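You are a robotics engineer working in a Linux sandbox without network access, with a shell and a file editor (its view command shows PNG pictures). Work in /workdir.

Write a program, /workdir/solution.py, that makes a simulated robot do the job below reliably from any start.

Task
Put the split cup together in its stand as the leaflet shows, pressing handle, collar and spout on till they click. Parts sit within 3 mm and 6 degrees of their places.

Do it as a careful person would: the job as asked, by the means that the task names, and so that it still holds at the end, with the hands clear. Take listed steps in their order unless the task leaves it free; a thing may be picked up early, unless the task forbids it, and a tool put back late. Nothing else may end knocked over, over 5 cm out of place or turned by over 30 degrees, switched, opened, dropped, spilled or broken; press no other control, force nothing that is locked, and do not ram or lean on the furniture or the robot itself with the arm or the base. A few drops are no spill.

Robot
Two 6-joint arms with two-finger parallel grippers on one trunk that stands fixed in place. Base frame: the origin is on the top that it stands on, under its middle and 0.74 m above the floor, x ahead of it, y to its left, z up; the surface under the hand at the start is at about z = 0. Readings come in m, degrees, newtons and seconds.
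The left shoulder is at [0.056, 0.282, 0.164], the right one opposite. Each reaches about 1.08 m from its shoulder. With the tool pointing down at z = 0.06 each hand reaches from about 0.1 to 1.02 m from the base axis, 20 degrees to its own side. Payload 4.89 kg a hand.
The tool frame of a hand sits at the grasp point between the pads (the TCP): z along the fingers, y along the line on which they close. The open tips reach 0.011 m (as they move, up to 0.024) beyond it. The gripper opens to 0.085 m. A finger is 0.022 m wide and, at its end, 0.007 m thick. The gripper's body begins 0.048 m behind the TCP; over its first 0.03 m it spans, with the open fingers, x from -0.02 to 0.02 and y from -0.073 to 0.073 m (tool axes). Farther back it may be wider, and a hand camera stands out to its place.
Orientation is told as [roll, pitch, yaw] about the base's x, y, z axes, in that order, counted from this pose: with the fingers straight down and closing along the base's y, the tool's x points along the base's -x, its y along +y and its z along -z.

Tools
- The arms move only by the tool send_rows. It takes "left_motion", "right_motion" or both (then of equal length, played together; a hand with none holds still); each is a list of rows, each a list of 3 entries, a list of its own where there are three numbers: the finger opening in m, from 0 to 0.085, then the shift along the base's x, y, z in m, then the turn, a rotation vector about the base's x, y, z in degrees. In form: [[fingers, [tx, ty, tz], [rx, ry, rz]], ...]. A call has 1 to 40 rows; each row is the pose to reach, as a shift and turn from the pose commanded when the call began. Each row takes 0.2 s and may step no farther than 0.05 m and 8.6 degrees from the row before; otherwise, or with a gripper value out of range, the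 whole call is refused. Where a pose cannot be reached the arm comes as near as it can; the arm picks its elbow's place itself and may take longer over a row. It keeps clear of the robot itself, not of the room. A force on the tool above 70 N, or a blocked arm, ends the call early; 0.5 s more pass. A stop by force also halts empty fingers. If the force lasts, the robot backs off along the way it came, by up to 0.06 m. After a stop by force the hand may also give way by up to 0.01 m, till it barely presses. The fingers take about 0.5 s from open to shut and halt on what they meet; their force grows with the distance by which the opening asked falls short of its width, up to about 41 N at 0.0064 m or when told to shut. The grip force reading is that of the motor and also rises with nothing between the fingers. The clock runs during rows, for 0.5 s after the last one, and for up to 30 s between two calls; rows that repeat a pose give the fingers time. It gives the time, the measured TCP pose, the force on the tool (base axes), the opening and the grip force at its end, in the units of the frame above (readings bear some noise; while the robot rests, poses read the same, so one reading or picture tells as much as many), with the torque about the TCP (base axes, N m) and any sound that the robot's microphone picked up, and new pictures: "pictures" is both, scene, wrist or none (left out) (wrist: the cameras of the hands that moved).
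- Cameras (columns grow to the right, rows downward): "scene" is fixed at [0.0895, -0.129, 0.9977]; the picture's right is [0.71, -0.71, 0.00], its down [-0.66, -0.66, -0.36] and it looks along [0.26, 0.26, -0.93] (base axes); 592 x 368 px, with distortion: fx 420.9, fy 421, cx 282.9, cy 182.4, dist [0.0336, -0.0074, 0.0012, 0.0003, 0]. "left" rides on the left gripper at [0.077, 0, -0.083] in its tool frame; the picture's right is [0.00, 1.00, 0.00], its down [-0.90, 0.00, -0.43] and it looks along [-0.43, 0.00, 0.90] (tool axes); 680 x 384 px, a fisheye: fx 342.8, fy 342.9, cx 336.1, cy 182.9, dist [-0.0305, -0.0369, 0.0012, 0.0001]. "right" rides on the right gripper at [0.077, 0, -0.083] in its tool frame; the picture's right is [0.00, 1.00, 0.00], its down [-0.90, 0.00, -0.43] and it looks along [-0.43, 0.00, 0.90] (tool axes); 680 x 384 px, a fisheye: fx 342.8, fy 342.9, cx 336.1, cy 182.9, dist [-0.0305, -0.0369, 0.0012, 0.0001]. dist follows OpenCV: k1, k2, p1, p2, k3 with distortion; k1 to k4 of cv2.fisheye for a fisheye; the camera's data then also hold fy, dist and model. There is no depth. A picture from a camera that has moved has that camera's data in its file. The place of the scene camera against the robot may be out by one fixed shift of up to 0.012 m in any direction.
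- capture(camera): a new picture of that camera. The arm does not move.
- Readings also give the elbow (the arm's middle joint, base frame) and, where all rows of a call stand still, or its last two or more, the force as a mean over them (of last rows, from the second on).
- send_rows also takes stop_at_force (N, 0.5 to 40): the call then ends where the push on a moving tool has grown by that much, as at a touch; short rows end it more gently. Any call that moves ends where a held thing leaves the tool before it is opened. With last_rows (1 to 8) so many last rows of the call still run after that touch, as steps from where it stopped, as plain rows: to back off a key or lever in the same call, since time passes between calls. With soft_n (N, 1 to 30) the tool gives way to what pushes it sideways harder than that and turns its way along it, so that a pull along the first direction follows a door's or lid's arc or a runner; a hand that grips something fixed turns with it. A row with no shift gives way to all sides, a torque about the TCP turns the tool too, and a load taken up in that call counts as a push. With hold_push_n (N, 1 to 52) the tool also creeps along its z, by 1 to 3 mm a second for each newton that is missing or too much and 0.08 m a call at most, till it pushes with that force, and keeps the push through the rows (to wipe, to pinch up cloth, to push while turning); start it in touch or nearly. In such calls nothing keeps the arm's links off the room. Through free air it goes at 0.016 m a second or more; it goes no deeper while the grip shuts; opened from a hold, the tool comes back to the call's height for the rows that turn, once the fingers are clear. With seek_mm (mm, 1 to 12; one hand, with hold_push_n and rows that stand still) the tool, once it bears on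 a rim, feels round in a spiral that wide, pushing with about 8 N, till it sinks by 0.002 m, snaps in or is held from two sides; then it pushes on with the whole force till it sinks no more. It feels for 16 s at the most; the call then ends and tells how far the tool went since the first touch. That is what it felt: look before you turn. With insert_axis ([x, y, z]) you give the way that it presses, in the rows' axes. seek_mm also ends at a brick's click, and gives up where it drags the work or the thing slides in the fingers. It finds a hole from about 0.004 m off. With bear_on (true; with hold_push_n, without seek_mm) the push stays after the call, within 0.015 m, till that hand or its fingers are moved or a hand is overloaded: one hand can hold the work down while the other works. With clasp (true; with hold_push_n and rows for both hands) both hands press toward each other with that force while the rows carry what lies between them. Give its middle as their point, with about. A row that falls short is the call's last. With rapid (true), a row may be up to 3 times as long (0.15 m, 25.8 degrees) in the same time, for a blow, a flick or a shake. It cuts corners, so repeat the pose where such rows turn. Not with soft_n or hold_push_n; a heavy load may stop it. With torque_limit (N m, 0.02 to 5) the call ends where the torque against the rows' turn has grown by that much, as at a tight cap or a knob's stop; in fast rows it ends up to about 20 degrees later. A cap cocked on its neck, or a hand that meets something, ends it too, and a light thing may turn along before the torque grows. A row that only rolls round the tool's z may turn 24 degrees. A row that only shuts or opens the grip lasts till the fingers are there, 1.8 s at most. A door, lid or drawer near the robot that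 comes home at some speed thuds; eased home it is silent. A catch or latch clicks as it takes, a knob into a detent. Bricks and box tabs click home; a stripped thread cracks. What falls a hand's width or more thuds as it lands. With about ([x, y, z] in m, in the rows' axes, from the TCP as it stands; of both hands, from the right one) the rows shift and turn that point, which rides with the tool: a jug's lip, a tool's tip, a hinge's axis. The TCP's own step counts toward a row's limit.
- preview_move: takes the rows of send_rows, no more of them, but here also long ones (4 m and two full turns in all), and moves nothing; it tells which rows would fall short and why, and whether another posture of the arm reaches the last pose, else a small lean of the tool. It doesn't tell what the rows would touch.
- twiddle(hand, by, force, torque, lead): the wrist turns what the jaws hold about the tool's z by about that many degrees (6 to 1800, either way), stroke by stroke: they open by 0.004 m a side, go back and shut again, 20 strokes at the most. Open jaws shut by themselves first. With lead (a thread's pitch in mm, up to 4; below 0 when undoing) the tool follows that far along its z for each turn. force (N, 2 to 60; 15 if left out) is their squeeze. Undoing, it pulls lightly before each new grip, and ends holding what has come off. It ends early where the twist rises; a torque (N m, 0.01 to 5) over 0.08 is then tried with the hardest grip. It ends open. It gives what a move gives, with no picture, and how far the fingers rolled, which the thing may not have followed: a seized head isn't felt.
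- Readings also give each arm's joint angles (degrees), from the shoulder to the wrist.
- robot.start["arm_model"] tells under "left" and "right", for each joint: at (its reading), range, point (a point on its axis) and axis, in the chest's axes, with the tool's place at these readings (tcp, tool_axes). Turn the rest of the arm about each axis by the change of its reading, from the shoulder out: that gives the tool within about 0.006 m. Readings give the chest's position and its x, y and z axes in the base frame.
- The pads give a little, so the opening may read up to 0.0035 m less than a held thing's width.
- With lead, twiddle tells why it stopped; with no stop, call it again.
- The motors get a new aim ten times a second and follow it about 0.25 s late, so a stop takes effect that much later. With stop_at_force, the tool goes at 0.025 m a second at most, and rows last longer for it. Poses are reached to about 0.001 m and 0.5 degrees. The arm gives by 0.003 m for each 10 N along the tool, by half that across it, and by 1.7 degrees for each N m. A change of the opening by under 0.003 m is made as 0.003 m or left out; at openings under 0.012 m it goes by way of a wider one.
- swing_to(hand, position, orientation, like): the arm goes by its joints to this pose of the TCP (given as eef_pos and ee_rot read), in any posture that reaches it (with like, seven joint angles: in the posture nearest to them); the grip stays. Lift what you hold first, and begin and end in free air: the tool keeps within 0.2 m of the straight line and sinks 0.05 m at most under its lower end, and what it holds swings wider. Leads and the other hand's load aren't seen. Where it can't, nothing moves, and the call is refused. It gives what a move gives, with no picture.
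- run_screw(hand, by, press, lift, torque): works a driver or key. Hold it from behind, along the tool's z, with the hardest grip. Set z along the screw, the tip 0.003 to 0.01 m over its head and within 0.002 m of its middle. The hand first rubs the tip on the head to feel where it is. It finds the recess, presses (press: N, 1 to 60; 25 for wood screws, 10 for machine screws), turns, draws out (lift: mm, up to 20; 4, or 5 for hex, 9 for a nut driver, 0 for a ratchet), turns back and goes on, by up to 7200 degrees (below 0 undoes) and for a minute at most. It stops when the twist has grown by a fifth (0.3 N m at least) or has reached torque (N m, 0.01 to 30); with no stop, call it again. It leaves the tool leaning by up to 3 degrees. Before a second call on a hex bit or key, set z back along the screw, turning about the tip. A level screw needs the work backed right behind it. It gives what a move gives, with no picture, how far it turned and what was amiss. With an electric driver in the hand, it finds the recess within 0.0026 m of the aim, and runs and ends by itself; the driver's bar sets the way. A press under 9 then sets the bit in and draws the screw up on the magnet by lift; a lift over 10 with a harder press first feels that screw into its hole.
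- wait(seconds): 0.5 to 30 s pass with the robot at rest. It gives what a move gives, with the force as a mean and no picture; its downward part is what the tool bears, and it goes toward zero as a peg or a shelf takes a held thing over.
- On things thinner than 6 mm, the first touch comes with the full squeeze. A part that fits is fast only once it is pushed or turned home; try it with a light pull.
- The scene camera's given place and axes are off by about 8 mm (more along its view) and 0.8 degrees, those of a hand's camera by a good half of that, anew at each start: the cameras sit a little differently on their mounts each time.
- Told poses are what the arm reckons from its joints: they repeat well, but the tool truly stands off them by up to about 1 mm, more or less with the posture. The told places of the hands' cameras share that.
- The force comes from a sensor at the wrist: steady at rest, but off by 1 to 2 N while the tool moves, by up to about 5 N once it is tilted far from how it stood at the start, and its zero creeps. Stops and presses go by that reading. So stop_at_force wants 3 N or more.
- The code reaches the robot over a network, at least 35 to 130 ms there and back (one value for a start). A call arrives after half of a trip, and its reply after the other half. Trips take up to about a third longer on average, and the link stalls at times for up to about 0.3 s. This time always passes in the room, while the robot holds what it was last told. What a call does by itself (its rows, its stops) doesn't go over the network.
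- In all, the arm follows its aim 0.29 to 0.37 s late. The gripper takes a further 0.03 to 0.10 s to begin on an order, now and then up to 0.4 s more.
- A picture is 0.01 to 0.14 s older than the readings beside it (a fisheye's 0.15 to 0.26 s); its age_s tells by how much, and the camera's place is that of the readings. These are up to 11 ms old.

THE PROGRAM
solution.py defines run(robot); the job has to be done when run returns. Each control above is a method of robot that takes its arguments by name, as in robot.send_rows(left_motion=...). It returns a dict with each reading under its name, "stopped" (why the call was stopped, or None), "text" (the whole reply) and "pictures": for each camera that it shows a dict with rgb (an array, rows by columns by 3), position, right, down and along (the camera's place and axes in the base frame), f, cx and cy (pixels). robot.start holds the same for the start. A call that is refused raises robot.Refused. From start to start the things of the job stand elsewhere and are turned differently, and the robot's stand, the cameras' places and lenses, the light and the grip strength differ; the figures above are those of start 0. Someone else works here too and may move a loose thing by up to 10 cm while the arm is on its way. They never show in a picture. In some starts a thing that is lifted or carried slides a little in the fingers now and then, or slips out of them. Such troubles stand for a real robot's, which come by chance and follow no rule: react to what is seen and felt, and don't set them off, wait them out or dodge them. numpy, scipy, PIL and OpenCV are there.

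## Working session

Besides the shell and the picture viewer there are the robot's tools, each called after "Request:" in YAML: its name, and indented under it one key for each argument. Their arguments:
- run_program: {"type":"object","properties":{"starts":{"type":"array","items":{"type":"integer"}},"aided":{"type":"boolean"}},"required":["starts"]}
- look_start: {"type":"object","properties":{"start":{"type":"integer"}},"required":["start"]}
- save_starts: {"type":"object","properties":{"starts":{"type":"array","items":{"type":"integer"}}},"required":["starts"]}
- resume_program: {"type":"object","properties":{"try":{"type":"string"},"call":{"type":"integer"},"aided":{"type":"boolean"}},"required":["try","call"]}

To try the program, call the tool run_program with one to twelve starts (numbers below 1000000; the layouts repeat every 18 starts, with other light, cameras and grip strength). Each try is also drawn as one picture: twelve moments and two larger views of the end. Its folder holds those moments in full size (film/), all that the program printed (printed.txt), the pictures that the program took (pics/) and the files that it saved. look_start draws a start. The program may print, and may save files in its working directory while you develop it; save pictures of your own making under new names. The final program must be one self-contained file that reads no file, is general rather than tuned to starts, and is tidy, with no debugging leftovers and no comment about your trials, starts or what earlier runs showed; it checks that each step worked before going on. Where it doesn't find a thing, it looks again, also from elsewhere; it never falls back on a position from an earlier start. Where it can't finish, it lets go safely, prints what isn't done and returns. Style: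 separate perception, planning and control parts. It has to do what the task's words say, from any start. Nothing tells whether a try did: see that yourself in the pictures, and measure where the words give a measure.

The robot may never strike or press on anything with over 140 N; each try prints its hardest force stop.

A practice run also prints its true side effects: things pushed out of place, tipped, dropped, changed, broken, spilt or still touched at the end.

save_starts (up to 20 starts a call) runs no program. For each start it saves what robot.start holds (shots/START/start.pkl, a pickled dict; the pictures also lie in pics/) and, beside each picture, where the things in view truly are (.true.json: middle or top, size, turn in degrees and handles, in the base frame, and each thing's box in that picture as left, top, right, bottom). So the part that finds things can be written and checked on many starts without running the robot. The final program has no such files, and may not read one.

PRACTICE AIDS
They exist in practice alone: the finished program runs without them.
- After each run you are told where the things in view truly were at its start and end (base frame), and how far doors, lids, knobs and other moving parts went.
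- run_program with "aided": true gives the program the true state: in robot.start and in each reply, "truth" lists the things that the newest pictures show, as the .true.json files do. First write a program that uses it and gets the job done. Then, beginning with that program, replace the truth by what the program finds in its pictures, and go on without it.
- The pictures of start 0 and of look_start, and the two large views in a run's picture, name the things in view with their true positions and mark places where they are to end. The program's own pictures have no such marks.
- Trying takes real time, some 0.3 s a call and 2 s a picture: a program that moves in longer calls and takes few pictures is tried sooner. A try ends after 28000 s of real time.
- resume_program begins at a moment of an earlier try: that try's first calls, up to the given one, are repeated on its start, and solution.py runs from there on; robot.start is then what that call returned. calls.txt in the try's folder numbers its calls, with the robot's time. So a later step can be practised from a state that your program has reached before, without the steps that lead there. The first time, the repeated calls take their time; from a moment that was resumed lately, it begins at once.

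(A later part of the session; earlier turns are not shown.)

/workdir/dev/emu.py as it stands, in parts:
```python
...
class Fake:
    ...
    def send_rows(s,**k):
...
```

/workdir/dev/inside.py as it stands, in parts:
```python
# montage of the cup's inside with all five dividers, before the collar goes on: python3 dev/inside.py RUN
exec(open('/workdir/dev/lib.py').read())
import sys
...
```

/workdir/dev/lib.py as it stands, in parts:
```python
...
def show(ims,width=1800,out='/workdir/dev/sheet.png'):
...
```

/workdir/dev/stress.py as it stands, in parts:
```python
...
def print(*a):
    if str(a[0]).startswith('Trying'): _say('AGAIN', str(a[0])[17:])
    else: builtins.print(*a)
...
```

```bash
cd /workdir && ls runs/030_start121 runs/030_start121/film; grep -n "" runs/030_start121/log.txt | sed -n '/#20[6-9]/,/#22[0-2]/p' | cut -c1-260 | head -50; cat dev/tail.py | head -120
```

```text
runs/030_start121:
calls.txt
film
film.png
log.txt
pics
printed.txt
rec.pkl
solution.py

runs/030_start121/film:
00_0s.png
01_25s.png
02_47s.png
03_103s.png
04_149s.png
05_195s.png
06_245s.png
07_311s.png
08_389s.png
09_517s.png
10_639s.png
11_774s.png
185:  #208 t=418.8 l n=26 g=24 d=[  65.7  318.5 -192.4] r=119  -> [237.  477.   71.6] F [0.0, -1.6, 1.1] gap 23.6/0.1 
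186:PLAN handle 1.3s ('left', 'grasp', '[44.5 19.1 -22.1] rpy [  0. -45.  90.]', 'w', 14.5, 'lean 46')
187:TRACK v56 True handle [170.8 443.5 18.0] rpy [ 89.2  -0.2 -26.1] sup 0.87 ev 342 vs truth [-1.5 -0.1  0.2] tilt 90
188:  #211 t=422.3 l n=7 g=24 d=[ -7.7 -14.9 -15.1] r=0  -> [229.7 462.2  56.1] F [0.0, -1.4, 0.9] gap 23.6/0.1 
189:  #212 t=425.0 l n=10 g=24 d=[ -8.9 -18.1 -19.4] r=0 {'stop_at_force': 8} -> [221.1 444.2  37.6] F [-0.1, -1.6, 1.0] gap 23.6/0.1 
190:  #213 t=426.5 l n=3 g=0 d=[0. 0. 0.] r=0  -> [221.1 444.3  37.6] F [-0.2, -1.4, 0.7] gap 14.8/45.5 
191:  #214 t=430.1 l n=14 g=0 d=[ 0.  0. 45.] r=0 {'stop_at_force': 35} -> [219.  441.8  79.6] F [-4.5, -5.1, -10.6] gap 15.6/46.1 
192:HANDOVER
193:  #215 t=434.9 r n=18 g=12 d=[ 154.  -342.8   90.8] r=90  -> [ 420.3 -284.7  269.4] F [-0.6, 1.1, -0.1] gap 12.0/0.0 
194:  #216 t=443.1 l n=37 g=0 d=[ 164.3 -400.4  174.2] r=55  -> [384.5  43.8 256.6] F [-2.5, -2.0, -0.2] gap 15.2/45.8 
195:  #217 t=448.3 r n=22 g=27 d=[-26.7 182.6  -9.4] r=119  -> [ 393.8 -102.5  260.5] F [-2.9, 3.1, -1.3] gap 26.8/0.1 
196:  #218 t=450.6 r n=8 g=27 d=[16.6 28.5 17.1] r=33  -> [410.1 -73.5 278.1] F [-4.1, 3.2, -2.3] gap 26.8/0.1 
197:PLAN handle 0.1s ('right', 'grasp', '[27.0 0.0 47.4] rpy [180.   0.   0.]', 'w', 18.0, 'lean 69')
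198:HELD v[57, 58] False handle [-16.7 44.0 37.5] rpy [ -1.    2.  -89.4] sup 0.35 ev 70 vs truth [-0.9  0.6 -1.8] tilt 124 at [367.7 4.9 214.0] rpy [110.8 -20.7  26.4] mate None 1.2s
199:MISHAP the handle can't be made out in the hand
200:  #223 t=459.4 r n=22 g=27 d=[  -6.4 -152.   -30.2] r=119  -> [ 403.6 -225.5  247.6] F [-0.8, 1.6, -0.4] gap 26.8/0.0 
201:  #224 t=461.8 r n=8 g=27 d=[ 16.4 -59.3  22.4] r=33  -> [ 419.8 -284.8  270.1] F [0.4, 0.7, -0.2] gap 26.8/0.1 
202:HANDOVER
203:  #225 t=463.6 l n=5 g=0 d=[-1.2 -2.4 -2.8] r=1  -> [383.4  41.2 253.9] F [-2.8, -1.5, -0.2] gap 14.8/45.9 
204:  #226 t=468.8 r n=22 g=27 d=[-31.5 178.5 -13.5] r=118  -> [ 389.1 -106.5  256.3] F [-3.3, 2.9, -2.1] gap 26.8/0.1 
205:  #227 t=471.1 r n=8 g=27 d=[15.9 27.7 16. ] r=33  -> [404.1 -79.2 272.1] F [-4.1, 3.6, -2.1] gap 26.8/0.0 
206:PLAN handle 0.1s ('right', 'grasp', '[21.0 0.0 47.4] rpy [180.   0.   0.]', 'w', 18.0, 'lean 69')
207:HELD v[59, 60] True handle [-16.4 44.4 36.6] rpy [  3.7   2.  -89.9] sup 0.50 ev 102 vs truth [-1.1  1.1 -1.8] tilt 124 at [366.5 2.9 211.3] rpy [115.4 -20.9  27. ] mate None 1.0s
208:MISHAP the handle lies otherwise in the fingers than was planned for
209:  #232 t=479.8 r n=22 g=27 d=[  -2.7 -148.4  -26.6] r=119  -> [ 401.5 -227.2  245.8] F [-1.0, 1.7, -0.3] gap 26.8/0.0 
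210:  #233 t=482.1 r n=8 g=27 d=[ 18.4 -57.7  24.2] r=33  -> [ 420.1 -284.8  270.3] F [-0.2, 0.3, -0.3] gap 26.8/0.1 
211:HANDOVER
212:  #234 t=487.4 l n=22 g=0 d=[  3.9 -25.9  -0.3] r=113  -> [387.4  15.3 253.4] F [-3.1, -2.4, -0.3] gap 14.8/46.1 
213:  #235 t=492.0 r n=19 g=27 d=[ 53.6 193.4 -25.6] r=90  -> [473.7 -91.9 244. ] F [-4.6, 4.8, -3.3] gap 26.8/0.1 
214:PLAN handle 0.1s ('right', 'grasp', '[15.0 0.0 47.4] rpy [180.   0.   0.]', 'w', 18.0, 'lean 88')
215:HELD v[61, 62] True handle [-14.5 44.1 36.4] rpy [ 13.    0.9 -90.1] sup 0.65 ev 113 vs truth [-0.2  0.8 -0.1] tilt 81 at [438.6 -0.3 228.7] rpy [ -78.8  -48.7 -154.7] mate None 1.2s
216:TRACK v63 True handle [438.6 -0.7 228.8] rpy [ -77.   -48.5 -156.5] sup 0.60 ev 52 vs truth [-0.5  0.8  0.1] tilt 81
217:  #241 t=497.9 r n=7 g=27 d=[-3.3 24.7  7. ] r=10  -> [470.2 -66.9 251.4] F [-3.5, 3.9, -3.4] gap 26.8/0.1 
218:  #242 t=500.6 r n=10 g=27 d=[-15.1  23.1  -4.2] r=0 {'stop_at_force': 8} -> [454.9 -43.8 247.5] F [-2.8, 4.6, -3.3] gap 26.8/0.1 
219:  #243 t=502.2 r n=3 g=0 d=[0. 0. 0.] r=0  -> [455.  -43.8 247.5] F [-2.5, 4.3, -3.6] gap 18.0/46.1 
220:  #244 t=503.8 l n=3 g=24 d=[0. 0. 0.] r=0  -> [387.2  15.3 253.4] F [-2.6, -2.3, 0.0] gap 23.6/0.2 
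221:  #245 t=506.5 l n=10 g=24 d=[-20.6  45.5   1.6] r=0  -> [366.8  60.8 254.9] F [-3.1, -3.1, 0.0] gap 23.6/0.1 
222:  #246 t=511.6 l n=21 g=24 d=[ 53.4 224.1  15. ] r=89  -> [420.  285.  269.8] F [0.5, -0.3, 0.1] gap 23.6/0.1 
223:SEAT [292.8 3.9 59.0] rpy [  0.  -0. -90.] lean 0
224:  #247 t=516.7 r n=21 g=0 d=[-162.5   26.1  -60. ] r=116  -> [293.3 -17.6 187.4] F [0.0, -0.2, -0.8] gap 18.0/45.9 
225:  #248 t=518.7 r n=6 g=0 d=[ -0.    6.6 -42. ] r=10  -> [293.2 -11.3 145.2] F [0.2, 0.6, 0.1] gap 18.0/45.6 
226:WATCH 0.1s 12 [array([ 69.3 , -19.41, 134.67, 135.05, 110.57,  44.22])]
227:  #249 t=522.4 l n=14 g=24 d=[-240.4 -196.7  -51.8] r=50  -> [180.   88.5 217.5] F [-1.1, -0.1, 0.3] gap 23.6/0.2 
228:  #250 t=524.1 l n=3 g=85 d=[0. 0. 0.] r=0  -> [180.   88.5 217.5] F [-1.0, -0.1, 0.5] gap 85.2/0.2 
229:HELD v[64, 65] True handle [-15.5 -2.3 47.0] rpy [-179.2    0.4   -0.2] sup 0.74 ev 115 vs truth [ 2.5 -0.3  0.5] tilt 1 at [295.6 4.2 98.2] rpy [  1.   -0.3 -89.9] mate [292.6 60.6 23.0] rpy [  0.1  -0.1 -89.9] 0.67 1.6s
230:  #254 t=529.0 r n=6 g=0 d=[-2.  -0.6 -9.3] r=1  -> [290.9 -11.8 135.5] F [0.3, 0.5, 0.7] gap 18.0/45.2 
231:HELD v[66, 67] True handle [-15.5 -2.2 47.1] rpy [-179.9    0.5   -0.1] sup 0.77 ev 116 vs truth [ 1.7 -0.5 -0.2] tilt 1 at [292.6 4.0 88.6] rpy [ -0.5  -0.1 -90. ] mate [292.5 60.7 23.1] rpy [  0.1  -0.1 -89.9] 0.66 0.4s
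232:  #258 t=532.5 r n=5 g=0 d=[-0.5  0.  -2.7] r=1  -> [290.9 -11.9 133.3] F [-0.2, -0.1, 0.3] gap 18.0/45.5 
233:  #259 t=533.6 r n=2 g=0 d=[-0.3  0.2  0. ] r=0  -> [290.  -11.5 133.3] F [0.0, 0.4, 0.2] gap 18.0/45.6 
234:  #260 t=534.7 r n=2 g=0 d=[ 0.3 -0.1  0. ] r=0  -> [290.  -11.5 133.3] F [-0.5, 0.3, 0.1] gap 18.0/45.5 


# ---------------- development logging (not part of the final program) ----------------
import warnings; warnings.simplefilter('ignore', UserWarning)
import pickle as _pk, time as _tm, traceback as _tb
np.set_printoptions(precision=2, suppress=True, linewidth=170)
_LOG = []
_REC = []
def _say(*a):
    _LOG.append(' '.join(str(x) for x in a))
def _fmt(p):
    return f"[{p[0,3]*1e3:.1f} {p[1,3]*1e3:.1f} {p[2,3]*1e3:.1f}] rpy {np.round(Rotation.from_matrix(p[:3,:3]).as_euler('xyz',degrees=True),1)}"
_TRUE = {'cup': 'split cup', 'handle': 'cup handle', 'collar': 'cup collar', 'spout': 'cup spout', 'lid': 'dust lid', 'stand': 'cup stand'}
class _Spy:
    def __init__(s, r):
        s.r = r; s.n = 0; s.truth = []
    def __getattr__(s, k):
        v = getattr(s.r, k)
        if k in ('start', 'Refused'): return v
        def call(**kw):
            out = v(**kw); s.n += 1
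            if out.get('truth'): s.truth = out['truth']
            if k == 'send_rows':
                h = 'left' if 'left_motion' in kw else 'right'; rows = kw[h + '_motion']
                known = ('time_s', 'left', 'right', 'chest', 'stopped')
                extra = [l for l in out['text'].split('\n') if l and not l.startswith(('time_s', 'left_', 'right_', 'chest', 'left joints', 'right joints'))]
                _say(f"  #{s.n} t={out['time_s']} {h[0]} n={len(rows)} g={rows[-1][0]*1e3:.0f} d={np.round(np.array(rows[-1][1])*1e3,1)} r={np.linalg.norm(rows[-1][2]):.0f}",
                     {a: b for a, b in kw.items() if 'motion' not in a} or '', '->', np.round(np.array(out[h + '_eef_pos']) * 1e3, 1), 'F', out[h + '_ft_force'],
                     f"gap {out[h+'_finger_gap']*1e3:.1f}/{out[h+'_grasp_force']}", ' | '.join(extra).replace('the force on the tool changed by as much as was asked', 'TOUCH').split('; the commanded')[0] + ''.join(' HEARD' + l[5:] for l in extra[1:] if l.startswith('heard')))
            elif k == 'wait':
                extra = [l for l in out['text'].split('\n') if l and not l.startswith(('time_s', 'left_', 'right_', 'chest', 'left joints', 'right joints'))]
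                if extra: _say(f'  #{s.n} wait', extra)
            return out
        return call
def _terr(kind, pose):
    c = [t for t in _SPY.truth if t['name'] == _TRUE.get(kind, kind)]
    if not c or kind == 'stand': return ''
    m = carry(pose, SHAPES[kind].middle); t = min(c, key=lambda t: np.linalg.norm(t['centre'] - m))
    return 'vs truth %s tilt %s' % (np.round((m - t['centre']) / MM, 1), t['tilt'])
def _wrap(cls, name, after=None, before=None):
    f = getattr(cls, name)
    def g(self, *a, **k):
        if before: before(self, *a, **k)
        t0 = _tm.process_time(); r = f(self, *a, **k)
        if after: after(self, r, _tm.process_time() - t0, *a, **k)
        return r
    setattr(cls, name, g)
def _state(b): return (b.kind, b.pose.copy(), b.hand)
_vinit = View.__init__
def _vi(self, camera, rgb, tools, gaps):
    _vinit(self, camera, rgb, tools, gaps); self.n = len([r for r in _REC if r[0] == 'view'])
    _REC.append(('view', dict(n=self.n, call=_SPY.n, hand=camera.hand, jpg=cv2.imencode('.png', np.asarray(rgb, np.uint8))[1], tools=tools, gaps=gaps, truth=_SPY.truth)))
View.__init__ = _vi
def _snap(name):
    def before(sc, *a, **k):
        def enc(x):
            if isinstance(x, View): return ('V', x.n)
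            if isinstance(x, Body): return ('B', _state(x), [v.n for v in x.views])
            if isinstance(x, (list, tuple)): return [enc(y) for y in x]
            return x if isinstance(x, (str, float, int, np.ndarray, type(None))) else None
        _REC.append((name, dict(args=enc(a), stand=sc.stand and _state(sc.stand), loose=[_state(b) for b in sc.loose], fitted=[_state(b) for b in sc.fitted],
                                held=sc.held and _state(sc.held), mounts={h: c.pose.copy() for h, c in _JOB.cameras.items()}, gains={h: c.gain for h, c in _JOB.cameras.items()})))
    return before
def _b(b, pose=None): return f"{b.kind} {_fmt(b.pose)} sup {b.support:.2f} ev {b.evidence} {_terr(b.kind, b.pose if pose is None else pose)}"
_wrap(Scene, 'find', lambda s, r, t, kind, v, **k: _say(f'FIND v{[x.n for x in v]} {t:.1f}s', kind, [_b(b) for b in s.loose if not b.__dict__.get('said') and not b.__dict__.update(said=1)]), _snap('find'))
_wrap(Scene, 'track', lambda s, r, t, p, v: _say(f'TRACK v{v.n}', r, _b(p)), _snap('track'))
_wrap(Scene, 'gauge_held', lambda s, r, t, v, *a: _say(f'HELD v{[x.n for x in v]}', r, _b(s.held, v[0].tools[s.held.hand] @ s.held.pose), 'at', _fmt(v[0].tools[s.held.hand] @ s.held.pose), 'mate', a and a[0] and _fmt(a[0].pose) + ' %.2f' % a[0].support, f'{t:.1f}s'), _snap('gauge_held'))
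_wrap(Scene, 'gauge_placed', lambda s, r, t, p, v, *a: _say(f'PLACED v{[x.n for x in v]}', r is not None, r and _b(r)), _snap('gauge_placed'))
_wrap(Scene, 'anchor', lambda s, r, t, st: _say('STAND', _b(st), {h: pose_twist(inverse(c.prior) @ c.pose) / np.repeat([DEG, MM], 3) for h, c in _JOB.cameras.items() if c.prior is not None}))
_wrap(Job, 'reach_for', lambda s, r, t, p, *a: _say(f'PLAN {p.kind} {t:.1f}s', r and (r[0], 'grasp', _fmt(r[1].pose), 'w', round(r[1].width*1e3,1), 'lean %.0f' % lean_of(p.pose @ r[1].pose))), lambda s, p, *a: _snap('plan')(s.scene, p))
_wrap(Job, 'insert', None, lambda s, step, seat: _say('SEAT', _fmt(seat) + ' lean %.0f' % lean_of(seat @ s.grasp.pose)))
_wrap(Job, 'lower', lambda s, r, t, step, seat: _say('LOWER', step.kind, r, 'height %.1f' % ((s.held_pose() - seat)[2, 3] * 1e3)))
_wrap(Job, 'press', lambda s, r, t, st, p, f: _say('PRESS', p.kind, f, r))
_wrap(Job, 'hand_over', None, lambda s, *a: _say('HANDOVER'))
_wrap(Planner, 'watching', lambda s, r, t, *a: _say(f'WATCH {t:.1f}s', len(r), r[:1]))
_wrap(Planner, 'route', lambda s, r, t, *a: (r is None and t > 0.1 or t > 2.5) and _say(f'ROUTE {t:.1f}s', r is not None, a, 'from', s.driver.joints(a[0])))
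_jinit = Job.__init__
def _ji(self, robot):
    global _JOB
    _JOB = self; _jinit(self, robot)
Job.__init__ = _ji
_minit = Mishap.__init__
Mishap.__init__ = lambda self, *a: (_minit(self, *a), _say('MISHAP', *a))[0]
_run = run
def run(robot):
    global _SPY
    _SPY = _Spy(robot)
    _REC.append(('start', {k: v for k, v in robot.start.items()}))
    try:
        _run(_SPY)
    except Exception:
        _say(_tb.format_exc()); print(_tb.format_exc()[-700:])
    finally:
        open('log.txt', 'w').write('\n'.join(_LOG) + '\n'); _pk.dump(_REC, open('rec.pkl', 'wb'))
```

```bash
cd /workdir && cat src/55_grasps.py; sed -n 1,131p src/10_shapes.py
```

```text
# ======================================================================================
# Planning, part 2: the leaflet's steps, and the ways to hold and press each part
# ======================================================================================

@dataclass
class Step:
    kind: str
    mate: str               # what takes the part
    seats: list             # where it may end in the mate's frame; all of them look the same
    entry: float            # the height over its seat at which it first meets what takes it
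    let_go: float = 0.0     # the height from which it slides home by itself
    clicks: bool = False

    @property
    def deep_enough(self):
        """The height over its seat under which the part is surely in."""
        return max(self.let_go + 2.5 * MM, 0.55 * self.entry * self.clicks)


def groove(kind, offset):
    """A divider's step. It fits either way round and either way up."""
    flips = (np.eye(4), shift(z=75 * MM) @ turn(X, 180))
    seats = [shift(0, offset * MM, 4 * MM) @ turn(Z, yaw) @ flip for yaw in (0, 180) for flip in flips]
    return Step(kind, "cup", seats, 76 * MM, let_go=20 * MM)


def any_yaw(height):
    return [shift(z=height * MM) @ turn(Z, yaw) for yaw in range(0, 360, 30)]


LEAFLET = [
    Step("cup", "stand", [np.eye(4)], 20 * MM),
    groove("long divider", 0),
    groove("medium divider", 13), groove("medium divider", -13),
    groove("short divider", 26), groove("short divider", -26),
    Step("handle", "cup", [shift(56.7 * MM, 0, 36 * MM)], 24 * MM, clicks=True),
    Step("collar", "cup", any_yaw(72), 8 * MM, clicks=True),
    Step("spout", "cup", [shift(-56.3 * MM, 0, 36 * MM)], 28 * MM, clicks=True),
    Step("lid", "collar", any_yaw(9), 7 * MM),
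]


def nearest_seat(step, seats, pose):
    """The seat that takes the least turning from this pose; a round part needs none about its axis."""
    seat = min(seats, key=lambda seat: apart(seat, pose)[1])
    return seat @ turn(Z, heading((inverse(seat) @ pose)[:3, 0])) if step.kind in ("collar", "lid") else seat


def off_seat(step, seat, pose):
    """How far the part's middle is over its seat and to the side of it, and by what angle the part is turned."""
    offset = carry(pose, SHAPES[step.kind].middle) - carry(seat, SHAPES[step.kind].middle)
    return offset[2], np.hypot(*offset[:2]), apart(seat, pose)[1]


def is_in(step, seats, pose, highest):
    """Whether a part at this pose is in line with a seat and no higher over it than this."""
    height, aside, angle = off_seat(step, nearest_seat(step, seats, pose), pose)
    return -4 * MM < height < highest and aside < 2.5 * MM and angle < 4


@dataclass(eq=False)
class Grasp:
    pose: np.ndarray        # the tool in the part's frame
    width: float
    opening: float
    cost: float = 0.0


ALL_ROUND = range(0, 360, 15)


def pinches(point, across, approach, width, depths, leans=(0,), cost=0.0, spare=9):
    """Grasps at a point, in mm, with the tips this far beyond it. The camera may be on either side."""
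    grasps = []
    for depth, lean, side in itertools.product(depths, leans, (1, -1)):
        along, closing = turn(across, lean)[:3, :3] @ unit(approach), side * unit(across)
        origin = np.array(point) * MM + along * (depth * MM - fingertip(width * MM))
        pose = pose_of(origin, np.column_stack([np.cross(closing, along), closing, along]))
        grasps.append(Grasp(pose, width * MM, min((width + spare) * MM, WIDE), cost + (depths[0] - depth) / 20))
    return grasps


def radial(angle):
    return turn(Z, angle)[:3, 0]


def grasps_of(kind):
    """Batches of grasps; those that hold the part best cost least."""
    fan = (0, -15, 15, -30, 30, -45, 45)
    if kind == "cup":
        for side in (1, -1):
            yield pinches((0, side * 40.9, 70), Y, -Z, 4.7, [10], fan)
        for x, width in ((57, 20), (-57, 16)):
            yield pinches((x, 0, 46), Y, -Z, width, [7], ALL_ROUND, 0.5)
        yield pinches((-57, 0, 46), Z, X, 28, [7], ALL_ROUND, 0.5)
        yield pinches((57, 0, 30.3), Z, X, 59.5, [7], ALL_ROUND, 0.5)
        yield pinches((56, 0, 10), Y, Z, 6, [8], fan, 0.5)
    elif kind == "handle":
        for z in (-3, -10):
            yield pinches((44.45, 0, z), X, -Z, 14.5, [6, 3, 0, -2.5], ALL_ROUND, abs(z) / 40)
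            yield pinches((44.45, 0, z), Y, -Z, 17.2, [5], ALL_ROUND, 0.1)
        for x in (21, 15, 27):
            yield pinches((x, 0, 29), Z, X, 10, [6, 3, 0, -2.5], ALL_ROUND, abs(x - 21) / 40)
            yield pinches((x, 0, 29), Y, -Z, 18, [6], ALL_ROUND, 0.1)
    elif kind == "collar":
        for angle in range(0, 360, 30):
            yield pinches(40.4 * radial(angle) + 12 * Z, radial(angle), -Z, 15, [3.5], fan[:3])
            yield pinches(40.4 * radial(angle) + 8 * Z, radial(angle), Z, 15, [6], fan[:3], 0.2)
            yield pinches(41 * radial(angle) + 8 * Z, Z, -radial(angle), 16, [6], fan[:5], 0.5)
    elif kind == "spout":
        for side in (1, -1):
            yield pinches((2, side * 14.9, 62.5), (-0.204, side * 0.979, 0), -Z, 3, [3.2], fan[:3])
            yield pinches((-19, side * 6, 60.4), Z, -side * Y, 10.5, [5, 2], fan, 0.7)
        for across, approach, width in ((X, Y, 14), (Y, X, 15.4)):
            yield pinches((0, 0, 36), across, approach, width, [6, 3, 0], ALL_ROUND, 0.5)
            yield pinches((0, 0, 10), across, approach, 9, [4, 1], ALL_ROUND, 0.8)
    elif kind == "lid":
        for angle in range(0, 180, 30):
            yield pinches((0, 0, 28), radial(angle), -Z, 23.4, [10, 5], ALL_ROUND, spare=14)
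            yield pinches((0, 0, 8.5), radial(angle), Z, 78.2, [5, 2], fan[:3], 0.5)
        for angle in range(0, 360, 30):
            yield pinches(29 * radial(angle) + 5 * Z, Z, -radial(angle), 10, [6], cost=0.5)
    else:
        length = 2 * SHAPES[kind].high[0] / MM
        for side, aside in itertools.product((1, -1), (0, 15, -15)):
            yield pinches((aside, 0, 37.5 + side * 29.5), Y, -side * Z, 3, [8], fan, abs(aside) / 30)
            yield pinches((side * (length / 2 - 8), 0, 37.5 + aside), Y, -side * X, 3, [8], fan, 0.3 + abs(aside) / 30)
            for across, width, height in ((X, length, 75), (Z, 75, length)):
                outward = side * np.cross(across, Y)
                yield pinches(37.5 * Z + 1.2 * aside * outward, across, side * Y, width, [9, 5, 2.2], fan[:5],
                              0.3 + abs(aside) / 100, spare=14)
                yield pinches(37.5 * Z + (height / 2 - 7) * outward + aside / 3 * Y, across, -outward, width, [6], fan,
                              1.5 + abs(aside) / 100)


def clear_of_part(kind, grasp):
    """Whether the open gripper has room at this grasp, with no corner of the part poking into it."""
    part, gripper = [Body(kind, np.eye(4))], hand_bodies(grasp.pose, grasp.opening)
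    return clearances(gripper, part, 2 * MM)[0] > 1.5 * MM and clearances(part, gripper, 2 * MM)[0] > -MM


@functools.lru_cache(maxsize=None)
def usable_grasps(kind):
    return [grasp for batch in grasps_of(kind) for grasp in batch if clear_of_part(kind, grasp)]


def presses_of(kind):
    """Ways to set the fingertips on top of a seated part."""
    if kind == "collar":
        return [press for angle in range(0, 180, 30)
                for press in pinches((0, 0, 16), radial(angle), -Z, 72, [0], spare=0)]
    if kind == "spout":
        return pinches((4, 0, 67.3), Y, -Z, 21, [0], spare=0)
    top = (3.5, 0, 34) if kind == "handle" else (0, 0, SHAPES[kind].high[2] / MM)
    return [] if kind == "cup" else [press for across in (X, Y) for press in pinches(top, across, -Z, 0, [0], spare=0)]


def touches_of(part):
    """Ways to bring the shut fingertips just over a part as it lies; those over its middle cost least."""
    eye, points = part.middle + Z, carry(part.pose, part.shape.flesh)
    rays = unit(points[:20] - eye)
    tops = eye + rays * cast(eye, rays, [(part.shape, part.pose)])[0][:, None]
    for top, yaw, lean in itertools.product(tops, range(0, 360, 30), (0, 25, -25, 50, -50)):
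        attitude = turn(Z, yaw) @ turn(Y, 180 + lean)
        tool = moved(attitude, top + 4 * MM * Z - carry(attitude, (-np.sign(lean) * 11 * MM, 0, fingertip(0))))
        yield Grasp(inverse(part.pose) @ tool, 0.0, 0.0, np.hypot(*(top - points.mean(0))[:2]) / (20 * MM))


# ======================================================================================
# The kit and the gripper. Each part's frame has z up as it is when assembled; the x of
# stand and cup points to the handle. Numbers are in mm.
# ======================================================================================

def spun(corners, angle):
    return carry(turn(Z, angle), corners)


def trough(back, tip, floor):
    """The spout's tapered, rising channel, by its half widths and its floor's height at the back."""
    return np.array([[x, side * half, z + rise] for x, half, rise in ((14.5, back, 0), (-33.4, tip, 4.1))
                     for side in (-1, 1) for z in (floor, 65.5)]) * MM


def ribs():
    return [Solid(spun(box(inner, np.sqrt(41.5 ** 2 - y ** 2), y - 1, y + 1, 3, 77), angle), "white", traced=False)
            for groove, inner in ((0, 33.5), (13, 30.5), (-13, 30.5), (26, 22), (-26, 22))
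            for y in (groove - 3.1, groove + 3.1) for angle in (0, 180)]


def divider(length, colour):
    return Shape(Solid(box(-length / 2, length / 2, -1.5, 1.5, 0, 75), colour))


SHAPES = {
    "stand": Shape(
        Solid(rounded_box(-80, 80, -65, 65, -14, 0, 4), "grey"),
        *[Solid(spun(box(44, 52, -13, 13, 0, 20), a), "grey", traced=False) for a in (45, 135, 225, 315)],
        *[Solid(box(48, 66, y - 2.5, y + 2.5, 0, 14), "teal") for y in (-6, 6)]),
    "cup": Shape(
        Solid(drum(43.2, 0, 80), "white", drum(40, 3, 80)),
        Solid(box(48, 64, -10, 10, 32, 60), "white", box(50.3, 61.9, -8, 8, 35, 60)),
        Solid(box(-64, -48, -8, 8, 32, 60), "white", box(-61.9, -50.3, -6, 6, 35, 60)),
        *[Solid(spun(box(42, 48, -4, 4, 32, 60), a), "white", traced=False) for a in (0, 180)],
        Solid(box(43, 63, -3, 3, 0.5, 32), "teal"),
        *ribs()),
    "long divider": divider(78, "pink"),
    "medium divider": divider(73, "lime"),
    "short divider": divider(56, "orange"),
    "handle": Shape(
        Solid(rounded_box(-11, 52, -9, 9, 24, 34, 2.2), "teal"),
        Solid(rounded_box(37.2, 51.7, -8.6, 8.6, -21.7, 26, 3.5), "teal"),
        Solid(box(-4.6, 4.6, -6.4, 6.4, 0.3, 24), "teal")),
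    "collar": Shape(
        Solid(drum(47.9, 8, 16), "teal", drum(34.6, 8, 16)),
        Solid(drum(47.9, 0, 8), "teal", drum(45, 0, 8))),
    "spout": Shape(
        Solid(trough(19, 9, 52.5), "teal", trough(16, 6, 55.5)),
        Solid(box(-7, 7, -7.7, 7.7, 24, 52), "teal"),
        Solid(box(-4.5, 4.5, -4.5, 4.5, 0, 24), "teal")),
    "lid": Shape(
        Solid(drum(39.1, 7, 10), "white"),
        Solid(drum(34, 0, 7), "white", traced=False),
        Solid(drum(8.8, 10, 24.4, 20), "grey"),
        Solid(drum(11.7, 24.4, 31.5, 24), "grey")),
}

BOARD_THICKNESS, STAND_HEIGHT = 9 * MM, 14 * MM
RACKS = ((200, -60), (200, 30), (200, 120), (330, -15), (330, 75))

# The board with its holders, in the frame of the stand that is fixed on it.
SHAPES["board"] = Shape(
    Solid(box(-440, 440, -140, 200, -23, -14), "wood", traced=False),
    *[Solid(box(x - 22, x + 22, y - 10, y + 10, -14, 1), "wood", box(x - 22, x + 22, y - 2.2, y + 2.2, -14, 1), False)
      for x, y in RACKS],
    Solid(box(-309, -291, 96, 114, -14, 42), "wood", box(-305.5, -294.5, 99.5, 110.5, 18, 42), False),
    Solid(box(-352, -336, -50, -30, -14, 42), "wood", traced=False),
    Solid(drum(42, -14, -6, 24) + 140 * MM * Y, "wood", drum(35, -14, -6, 24) + 140 * MM * Y, False))

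# What bounds the working space round the board: the table, the leaflet, two walls and a sill.
SHAPES["room"] = Shape(*[Solid(corners, "room", traced=False) for corners in (
    box(-900, 900, -600, 600, -60, -23),
    np.array([[x, y, z] for x in (-300, 300) for y, z in ((198, -23), (335, 252), (430, 252), (430, -23))]) * MM,
    box(-900, 900, 400, 500, -23, 1200),
    box(605, 700, -600, 500, -23, 1200),
    box(-900, -265, 330, 430, 85, 140))])

# The bracket and pole that carry the scene camera, in the base frame.
SHAPES["mast"] = Shape(*[Solid(corners, "room", traced=False) for corners in (
    box(-130, 75, -55, 55, 0, 140),
    np.vstack([box(-20, 20, -20, 20, 117, 118), box(-180, -140, -20, 20, 699, 700)]))])


def resting(kind, down, period=360, level=BOARD_THICKNESS):
    """The part's pose at rest with this direction of its own downward, and the turn after which it looks the same."""
    pose = pose_of(axes=Rotation.align_vectors([-Z], [unit(down)])[0].as_matrix())
    return shift(z=level - carry(pose, SHAPES[kind].corners)[:, 2].min()) @ pose, period


RESTS = {
    "stand": [resting("stand", -Z)],
    "cup": [resting("cup", -Z)],
    **{kind: [resting(kind, -Z, 180), resting(kind, Y, 180)]
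       for kind in ("long divider", "medium divider", "short divider")},
    "handle": [resting("handle", Y), resting("handle", -Y)],
    "collar": [resting("collar", -Z, 1)],
    "spout": [resting("spout", -Z, level=41 * MM)],
    "lid": [resting("lid", -Z, 1)],
}


def fingertip(gap):
    """How far the tips reach beyond the TCP at this opening."""
    return np.sqrt(0.0575 ** 2 - (gap / 2 - 0.0057) ** 2) - 0.033


@functools.lru_cache(maxsize=None)
def gripper_at(millimetres):
    h, tip = millimetres / 2, fingertip(millimetres * MM) / MM
    swing = np.arctan2(37, 44) - np.arcsin((h - 5.7) / 57.5) - 0.12
    crank_y, crank_z = 30.6 + 31.7 * np.cos(swing), -83.5 + 31.7 * np.sin(swing)
    links = (
        [(11, h, tip), (11, h + 7.5, tip), (11, h + 7.5, tip - 38), (11, h, tip - 38)],
        [(7.5, h + 7, tip - 5), (7.5, h + 13, tip - 6), (13.5, h + 31, tip - 45), (13.5, h + 28, tip - 55),
         (13.5, h + 2, tip - 49), (13.5, h + 2, tip - 39)],
        [(19.5, h + 2, tip - 43), (19.5, h + 8, tip - 38.5), (19.5, h + 13, tip - 45), (19.5, 19, -82), (19.5, 7, -80)],
        [(14, h + 19, tip - 52), (14, h + 31, tip - 46), (14, crank_y + 7, crank_z + 2), (14, crank_y + 3, crank_z - 7),
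         (14, 30, -90), (14, crank_y - 6, crank_z)])
    pieces = [np.array(link) * MM * [1, side, 1] for link in links for side in (-1, 1)]
    pieces = [np.vstack([piece, piece * [-1, 1, 1]]) for piece in pieces]
    pieces += [box(-15, 15, -25, 25, -105, -48), box(-15, 15, -43, 43, -105, -70), drum(38, -160, -103, 12),
               box(-57, -30, -18, 18, -121, -82), box(62, 99, -14, 14, -116, -81), box(36, 66, -6, 6, -127, -103)]
    return Shape(*[Solid(corners, "black", traced=False) for corners in pieces])


def gripper_shape(gap):
    """The gripper with its camera, in its tool frame."""
    return gripper_at(int(np.clip(round(gap / MM), 0, 85)))
```

```bash
cd /workdir && cat > solution.py <<'EOF'
import numpy as np
def run(robot):
    r = robot.start
    print(r['left_eef_pos'], r['left_ee_rot'], r['left_joint angles'])
    robot.capture(camera='left'); robot.capture(camera='scene')
    for k in range(9):
        r = robot.send_rows(left_motion=[[0, [0, 0, 0.005], [0, 0, 0]]] * 4, pictures='wrist' if k % 2 == 0 else 'none')
        print(k, r['left_eef_pos'], r['left_ft_force'], r['left_ft_torque'], r['left_finger_gap'], r['stopped'])
    robot.capture(camera='scene')
EOF
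sed -n 205,216p runs/030_start121/calls.txt | cut -c1-200
```

```text
205 410.9 s wait
206 411.0 s capture
207 411.1 s capture
208 418.8 s send_rows
209 419.9 s wait
210 420.0 s capture
211 422.3 s send_rows
212 425.0 s send_rows
213 426.5 s send_rows
214 430.1 s send_rows
215 434.9 s send_rows
216 443.1 s send_rows
```

Request:
resume_program:
  try: "030_start121"
  call: 213

```text
start 121: the program ran to its end; ended at 441 s after 12 calls; force stops 0; side effects: split handle is still touched; picture: runs/033_start121/film.png
truly, at the start (base frame, m): split cup middle [0.134, 0.21, 0.046], turned 101.0 degrees; long divider middle [0.234, -0.14, 0.047], turned -90.0 degrees; medium divider middle [0.324, -0.14, 0.047], turned -90.0 degrees; medium divider middle [0.414, -0.14, 0.047], turned -90.0 degrees; short divider middle [0.279, -0.27, 0.047], turned -90.0 degrees; short divider middle [0.369, -0.27, 0.047], turned -90.0 degrees; dust lid middle [0.433, 0.06, 0.026], turned -90.0 degrees; cup handle middle [0.188, 0.429, 0.018], turned -26.0 degrees; cup collar middle [0.328, 0.226, 0.017], turned 132.0 degrees; cup spout middle [0.398, 0.37, 0.076], turned -90.0 degrees; split cup leaflet middle [0.598, 0.06, 0.133], turned -90.0 degrees; split cup board middle [0.323, 0.06, 0.033], turned -90.0 degrees; cup stand middle [0.293, 0.06, 0.026], turned -90.0 degrees
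truly, at the end (base frame, m): split cup middle [0.291, 0.06, 0.063], turned -90.0 degrees; long divider middle [0.291, 0.061, 0.065], turned -90.0 degrees; medium divider middle [0.278, 0.061, 0.065], turned -90.0 degrees; medium divider middle [0.304, 0.061, 0.065], turned -90.0 degrees; short divider middle [0.317, 0.061, 0.065], turned -90.0 degrees; short divider middle [0.265, 0.06, 0.065], turned -90.0 degrees; dust lid middle [0.433, 0.06, 0.026], turned -90.0 degrees; cup handle middle [0.189, 0.431, 0.043], turned -25.0 degrees; cup collar middle [0.328, 0.226, 0.017], turned 132.0 degrees; cup spout middle [0.398, 0.37, 0.076], turned -90.0 degrees; cup stand middle [0.291, 0.06, 0.026], turned -91.0 degrees; split cup board middle [0.323, 0.06, 0.033], turned -90.0 degrees; split cup leaflet middle [0.598, 0.06, 0.133], turned -90.0 degrees
[0.221, 0.4443, 0.0376] [-0.4, 45.8, 63.4] [-64.0, -6.1, 0.0, 148.1, 96.1, 90.0, -0.4]
0 [0.2208, 0.444, 0.0417] [0.1, -1.4, 0.2] [0.16, -0.06, -0.09] 0.0148 None
1 [0.2207, 0.4437, 0.046] [-0.8, -1.9, -3.5] [0.32, -0.31, -0.12] 0.0148 None
2 [0.2209, 0.4435, 0.05] [-0.3, 0.4, -10.6] [0.41, -0.75, -0.14] 0.0152 None
3 [0.2205, 0.4429, 0.0548] [-1.2, -2.0, -9.7] [0.34, -0.63, -0.04] 0.0152 None
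4 [0.2202, 0.4431, 0.0602] [-2.4, -3.2, -8.8] [0.29, -0.55, -0.03] 0.0152 None
5 [0.2198, 0.443, 0.0654] [-2.1, -3.7, -8.8] [0.29, -0.51, -0.04] 0.0152 None
6 [0.2196, 0.4426, 0.0702] [-2.2, -4.1, -8.8] [0.25, -0.47, 0.02] 0.0152 None
7 [0.2191, 0.442, 0.075] [-4.6, -5.4, -9.6] [0.23, -0.47, 0.06] 0.0152 None
8 [0.2189, 0.4417, 0.0796] [-4.0, -5.9, -10.3] [0.14, -0.51, 0.11] 0.0152 None
```

```bash
cd /workdir && cp dev/solution_031.py solution.py && ls runs | tail -2
```

```text
032_start161
033_start121
```

```bash
cd /workdir && cmp solution.py dev/solution_031.py && echo same; ls runs/033_start121/pics | tail -30; cat > dev/m.py <<'EOF'
exec(open('/workdir/dev/lib.py').read())
F=sorted(glob.glob('runs/033_start121/pics/*.png'),key=lambda f:int(os.path.basename(f).split('_')[0]))
F=[f for f in F if 'left' in f][-6:]+[f for f in F if 'scene' in f][-1:]
ims=[]
for f in F[:1]+F[2:3]+F[4:]:
    im=(255*(cv2.imread(f)/255.)**.7).astype(np.uint8); cv2.putText(im,os.path.basename(f),(3,16),0,.55,(255,255,0),2); ims.append(im)
show(ims,1400)
EOF
python3 dev/m.py
```

```text
same
249_left.json
249_left.png
250_scene.json
250_scene.png
251_left.json
251_left.png
253_left.json
253_left.png
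255_left.json
255_left.png
257_left.json
257_left.png
259_left.json
259_left.png
260_scene.json
260_scene.png
```

View /workdir/dev/sheet.png

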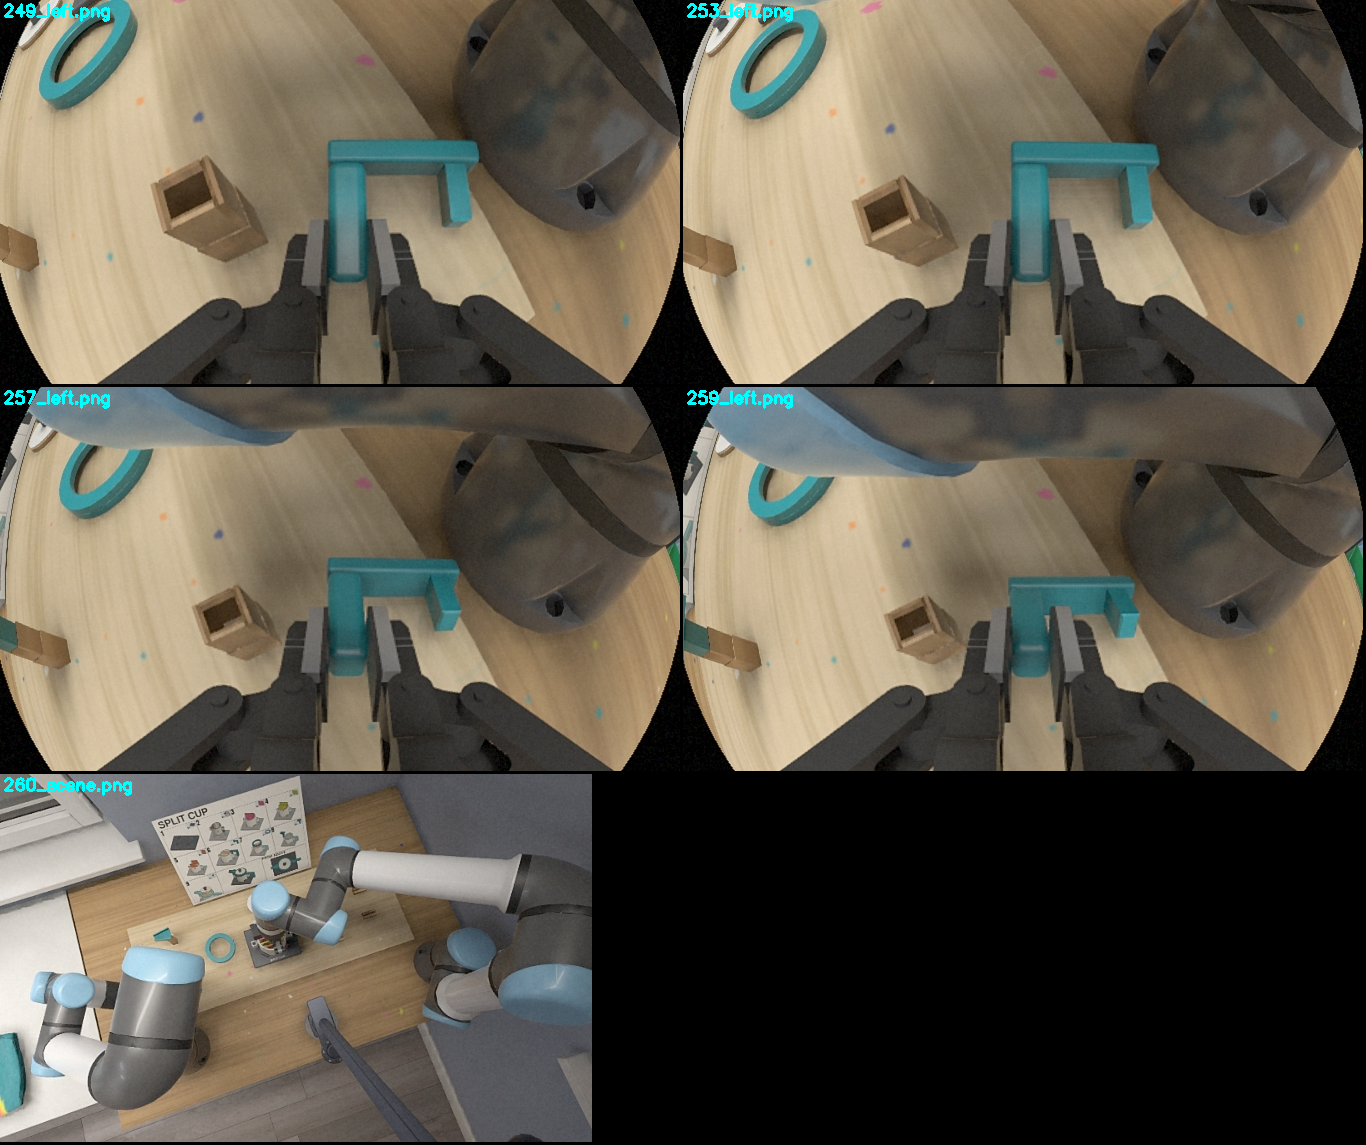

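```bash
cd /workdir && cat > solution.py <<'EOF'
import numpy as np
def run(robot):
    def go(v, n=6, **k):
        rows = [[0, (np.array(v) * (i + 1) / n).tolist(), [0, 0, 0]] for i in range(n)]
        return robot.send_rows(left_motion=rows + rows[-1:] * 2, **k)
    z0 = robot.start['left_eef_pos'][2]
    r = go([0, 0, 0.003])
    for k in range(7):
        r = go([0.6 * 0.006, 0.8 * 0.006, 0], stop_at_force=4)
        print(k, 'shift', r['left_eef_pos'], r['left_ft_force'], r['stopped'])
        r = go([0, 0, 0.05], 25, stop_at_force=3)
        print(k, 'up', r['left_eef_pos'], r['left_ft_force'], r['left_ft_torque'], r['stopped'] and 'STOP')
        r = go([0, 0, z0 + 0.003 - r['left_eef_pos'][2]], 12, stop_at_force=4)
    robot.capture(camera='left')
EOF
grep -h "TRACK.*handle" runs/0*_start{15,123,33,51}/log.txt 2>/dev/null | cut -c1-150
```

```text
TRACK v53 True handle [146.3 382.6 17.7] rpy [90.   0.3 -3.9] sup 0.93 ev 404 vs truth [-0.6 -0.9 -0.4] tilt 90
TRACK v59 False handle [315.1 215.7 17.9] rpy [  89.4    0.2 -144.4] sup 0.96 ev 305 vs truth [ 26.8 -66.2  -0.1] tilt 90
TRACK v63 True handle [287.6 284.7 17.8] rpy [  90.4   -0.1 -138.7] sup 0.88 ev 461 vs truth [ 0.2  0.8 -0.2] tilt 90
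TRACK v66 True handle [360.6 0.6 229.9] rpy [ 43.8 -19.6   0.9] sup 0.88 ev 67 vs truth [ 0.5  0.6 -0.1] tilt 48
```

Request:
resume_program:
  try: "030_start121"
  call: 213

```text
start 121: the program ran to its end; ended at 499 s after 23 calls; force stops 0; side effects: split handle is still touched; picture: runs/034_start121/film.png
truly, at the start (base frame, m): split cup middle [0.134, 0.21, 0.046], turned 101.0 degrees; long divider middle [0.234, -0.14, 0.047], turned -90.0 degrees; medium divider middle [0.324, -0.14, 0.047], turned -90.0 degrees; medium divider middle [0.414, -0.14, 0.047], turned -90.0 degrees; short divider middle [0.279, -0.27, 0.047], turned -90.0 degrees; short divider middle [0.369, -0.27, 0.047], turned -90.0 degrees; dust lid middle [0.433, 0.06, 0.026], turned -90.0 degrees; cup handle middle [0.188, 0.429, 0.018], turned -26.0 degrees; cup collar middle [0.328, 0.226, 0.017], turned 132.0 degrees; cup spout middle [0.398, 0.37, 0.076], turned -90.0 degrees; split cup leaflet middle [0.598, 0.06, 0.133], turned -90.0 degrees; split cup board middle [0.323, 0.06, 0.033], turned -90.0 degrees; cup stand middle [0.293, 0.06, 0.026], turned -90.0 degrees
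truly, at the end (base frame, m): split cup middle [0.291, 0.06, 0.063], turned -90.0 degrees; long divider middle [0.291, 0.061, 0.065], turned -90.0 degrees; medium divider middle [0.278, 0.061, 0.065], turned -90.0 degrees; medium divider middle [0.304, 0.061, 0.065], turned -90.0 degrees; short divider middle [0.317, 0.061, 0.065], turned -90.0 degrees; short divider middle [0.265, 0.06, 0.065], turned -90.0 degrees; dust lid middle [0.433, 0.06, 0.026], turned -90.0 degrees; cup handle middle [0.212, 0.462, 0.021], turned -26.0 degrees; cup collar middle [0.328, 0.226, 0.017], turned 132.0 degrees; cup spout middle [0.398, 0.37, 0.076], turned -90.0 degrees; cup stand middle [0.291, 0.06, 0.026], turned -91.0 degrees; split cup board middle [0.323, 0.06, 0.033], turned -90.0 degrees; split cup leaflet middle [0.598, 0.06, 0.133], turned -90.0 degrees
0 shift [0.2238, 0.4494, 0.04] [-0.3, -2.0, 0.3] None
0 up [0.224, 0.4494, 0.0455] [0.1, -2.1, -0.3] [0.24, -0.07, -0.13] STOP
1 shift [0.2276, 0.4533, 0.041] [-0.3, -1.6, 0.4] None
1 up [0.2277, 0.4532, 0.0454] [0.0, -1.5, -0.2] [0.19, -0.11, -0.09] STOP
2 shift [0.2318, 0.4584, 0.041] [-0.2, -2.4, 0.3] None
2 up [0.2318, 0.4588, 0.0457] [0.1, -1.7, -0.1] [0.2, -0.07, -0.11] STOP
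3 shift [0.2349, 0.4631, 0.0408] [-0.1, -2.0, 0.2] None
3 up [0.2348, 0.4637, 0.0905] [0.1, -1.5, 0.0] [0.16, -0.05, -0.08] None
4 shift [0.2384, 0.4681, 0.0412] [0.1, -2.0, 0.9] None
4 up [0.2386, 0.468, 0.0905] [0.2, -1.9, 0.1] [0.19, -0.06, -0.11] None
5 shift [0.242, 0.4725, 0.0406] [-0.3, -1.6, 0.7] None
5 up [0.242, 0.473, 0.0908] [0.3, -1.8, 0.0] [0.17, -0.03, -0.1] None
6 shift [0.2455, 0.4772, 0.0403] [0.1, -2.0, 0.4] None
6 up [0.2457, 0.4778, 0.0903] [0.1, -1.6, 0.1] [0.18, -0.05, -0.09] None
```

```bash
cd /workdir && cp dev/solution_031.py solution.py && cmp solution.py dev/solution_031.py && echo restored
```

```text
restored
```

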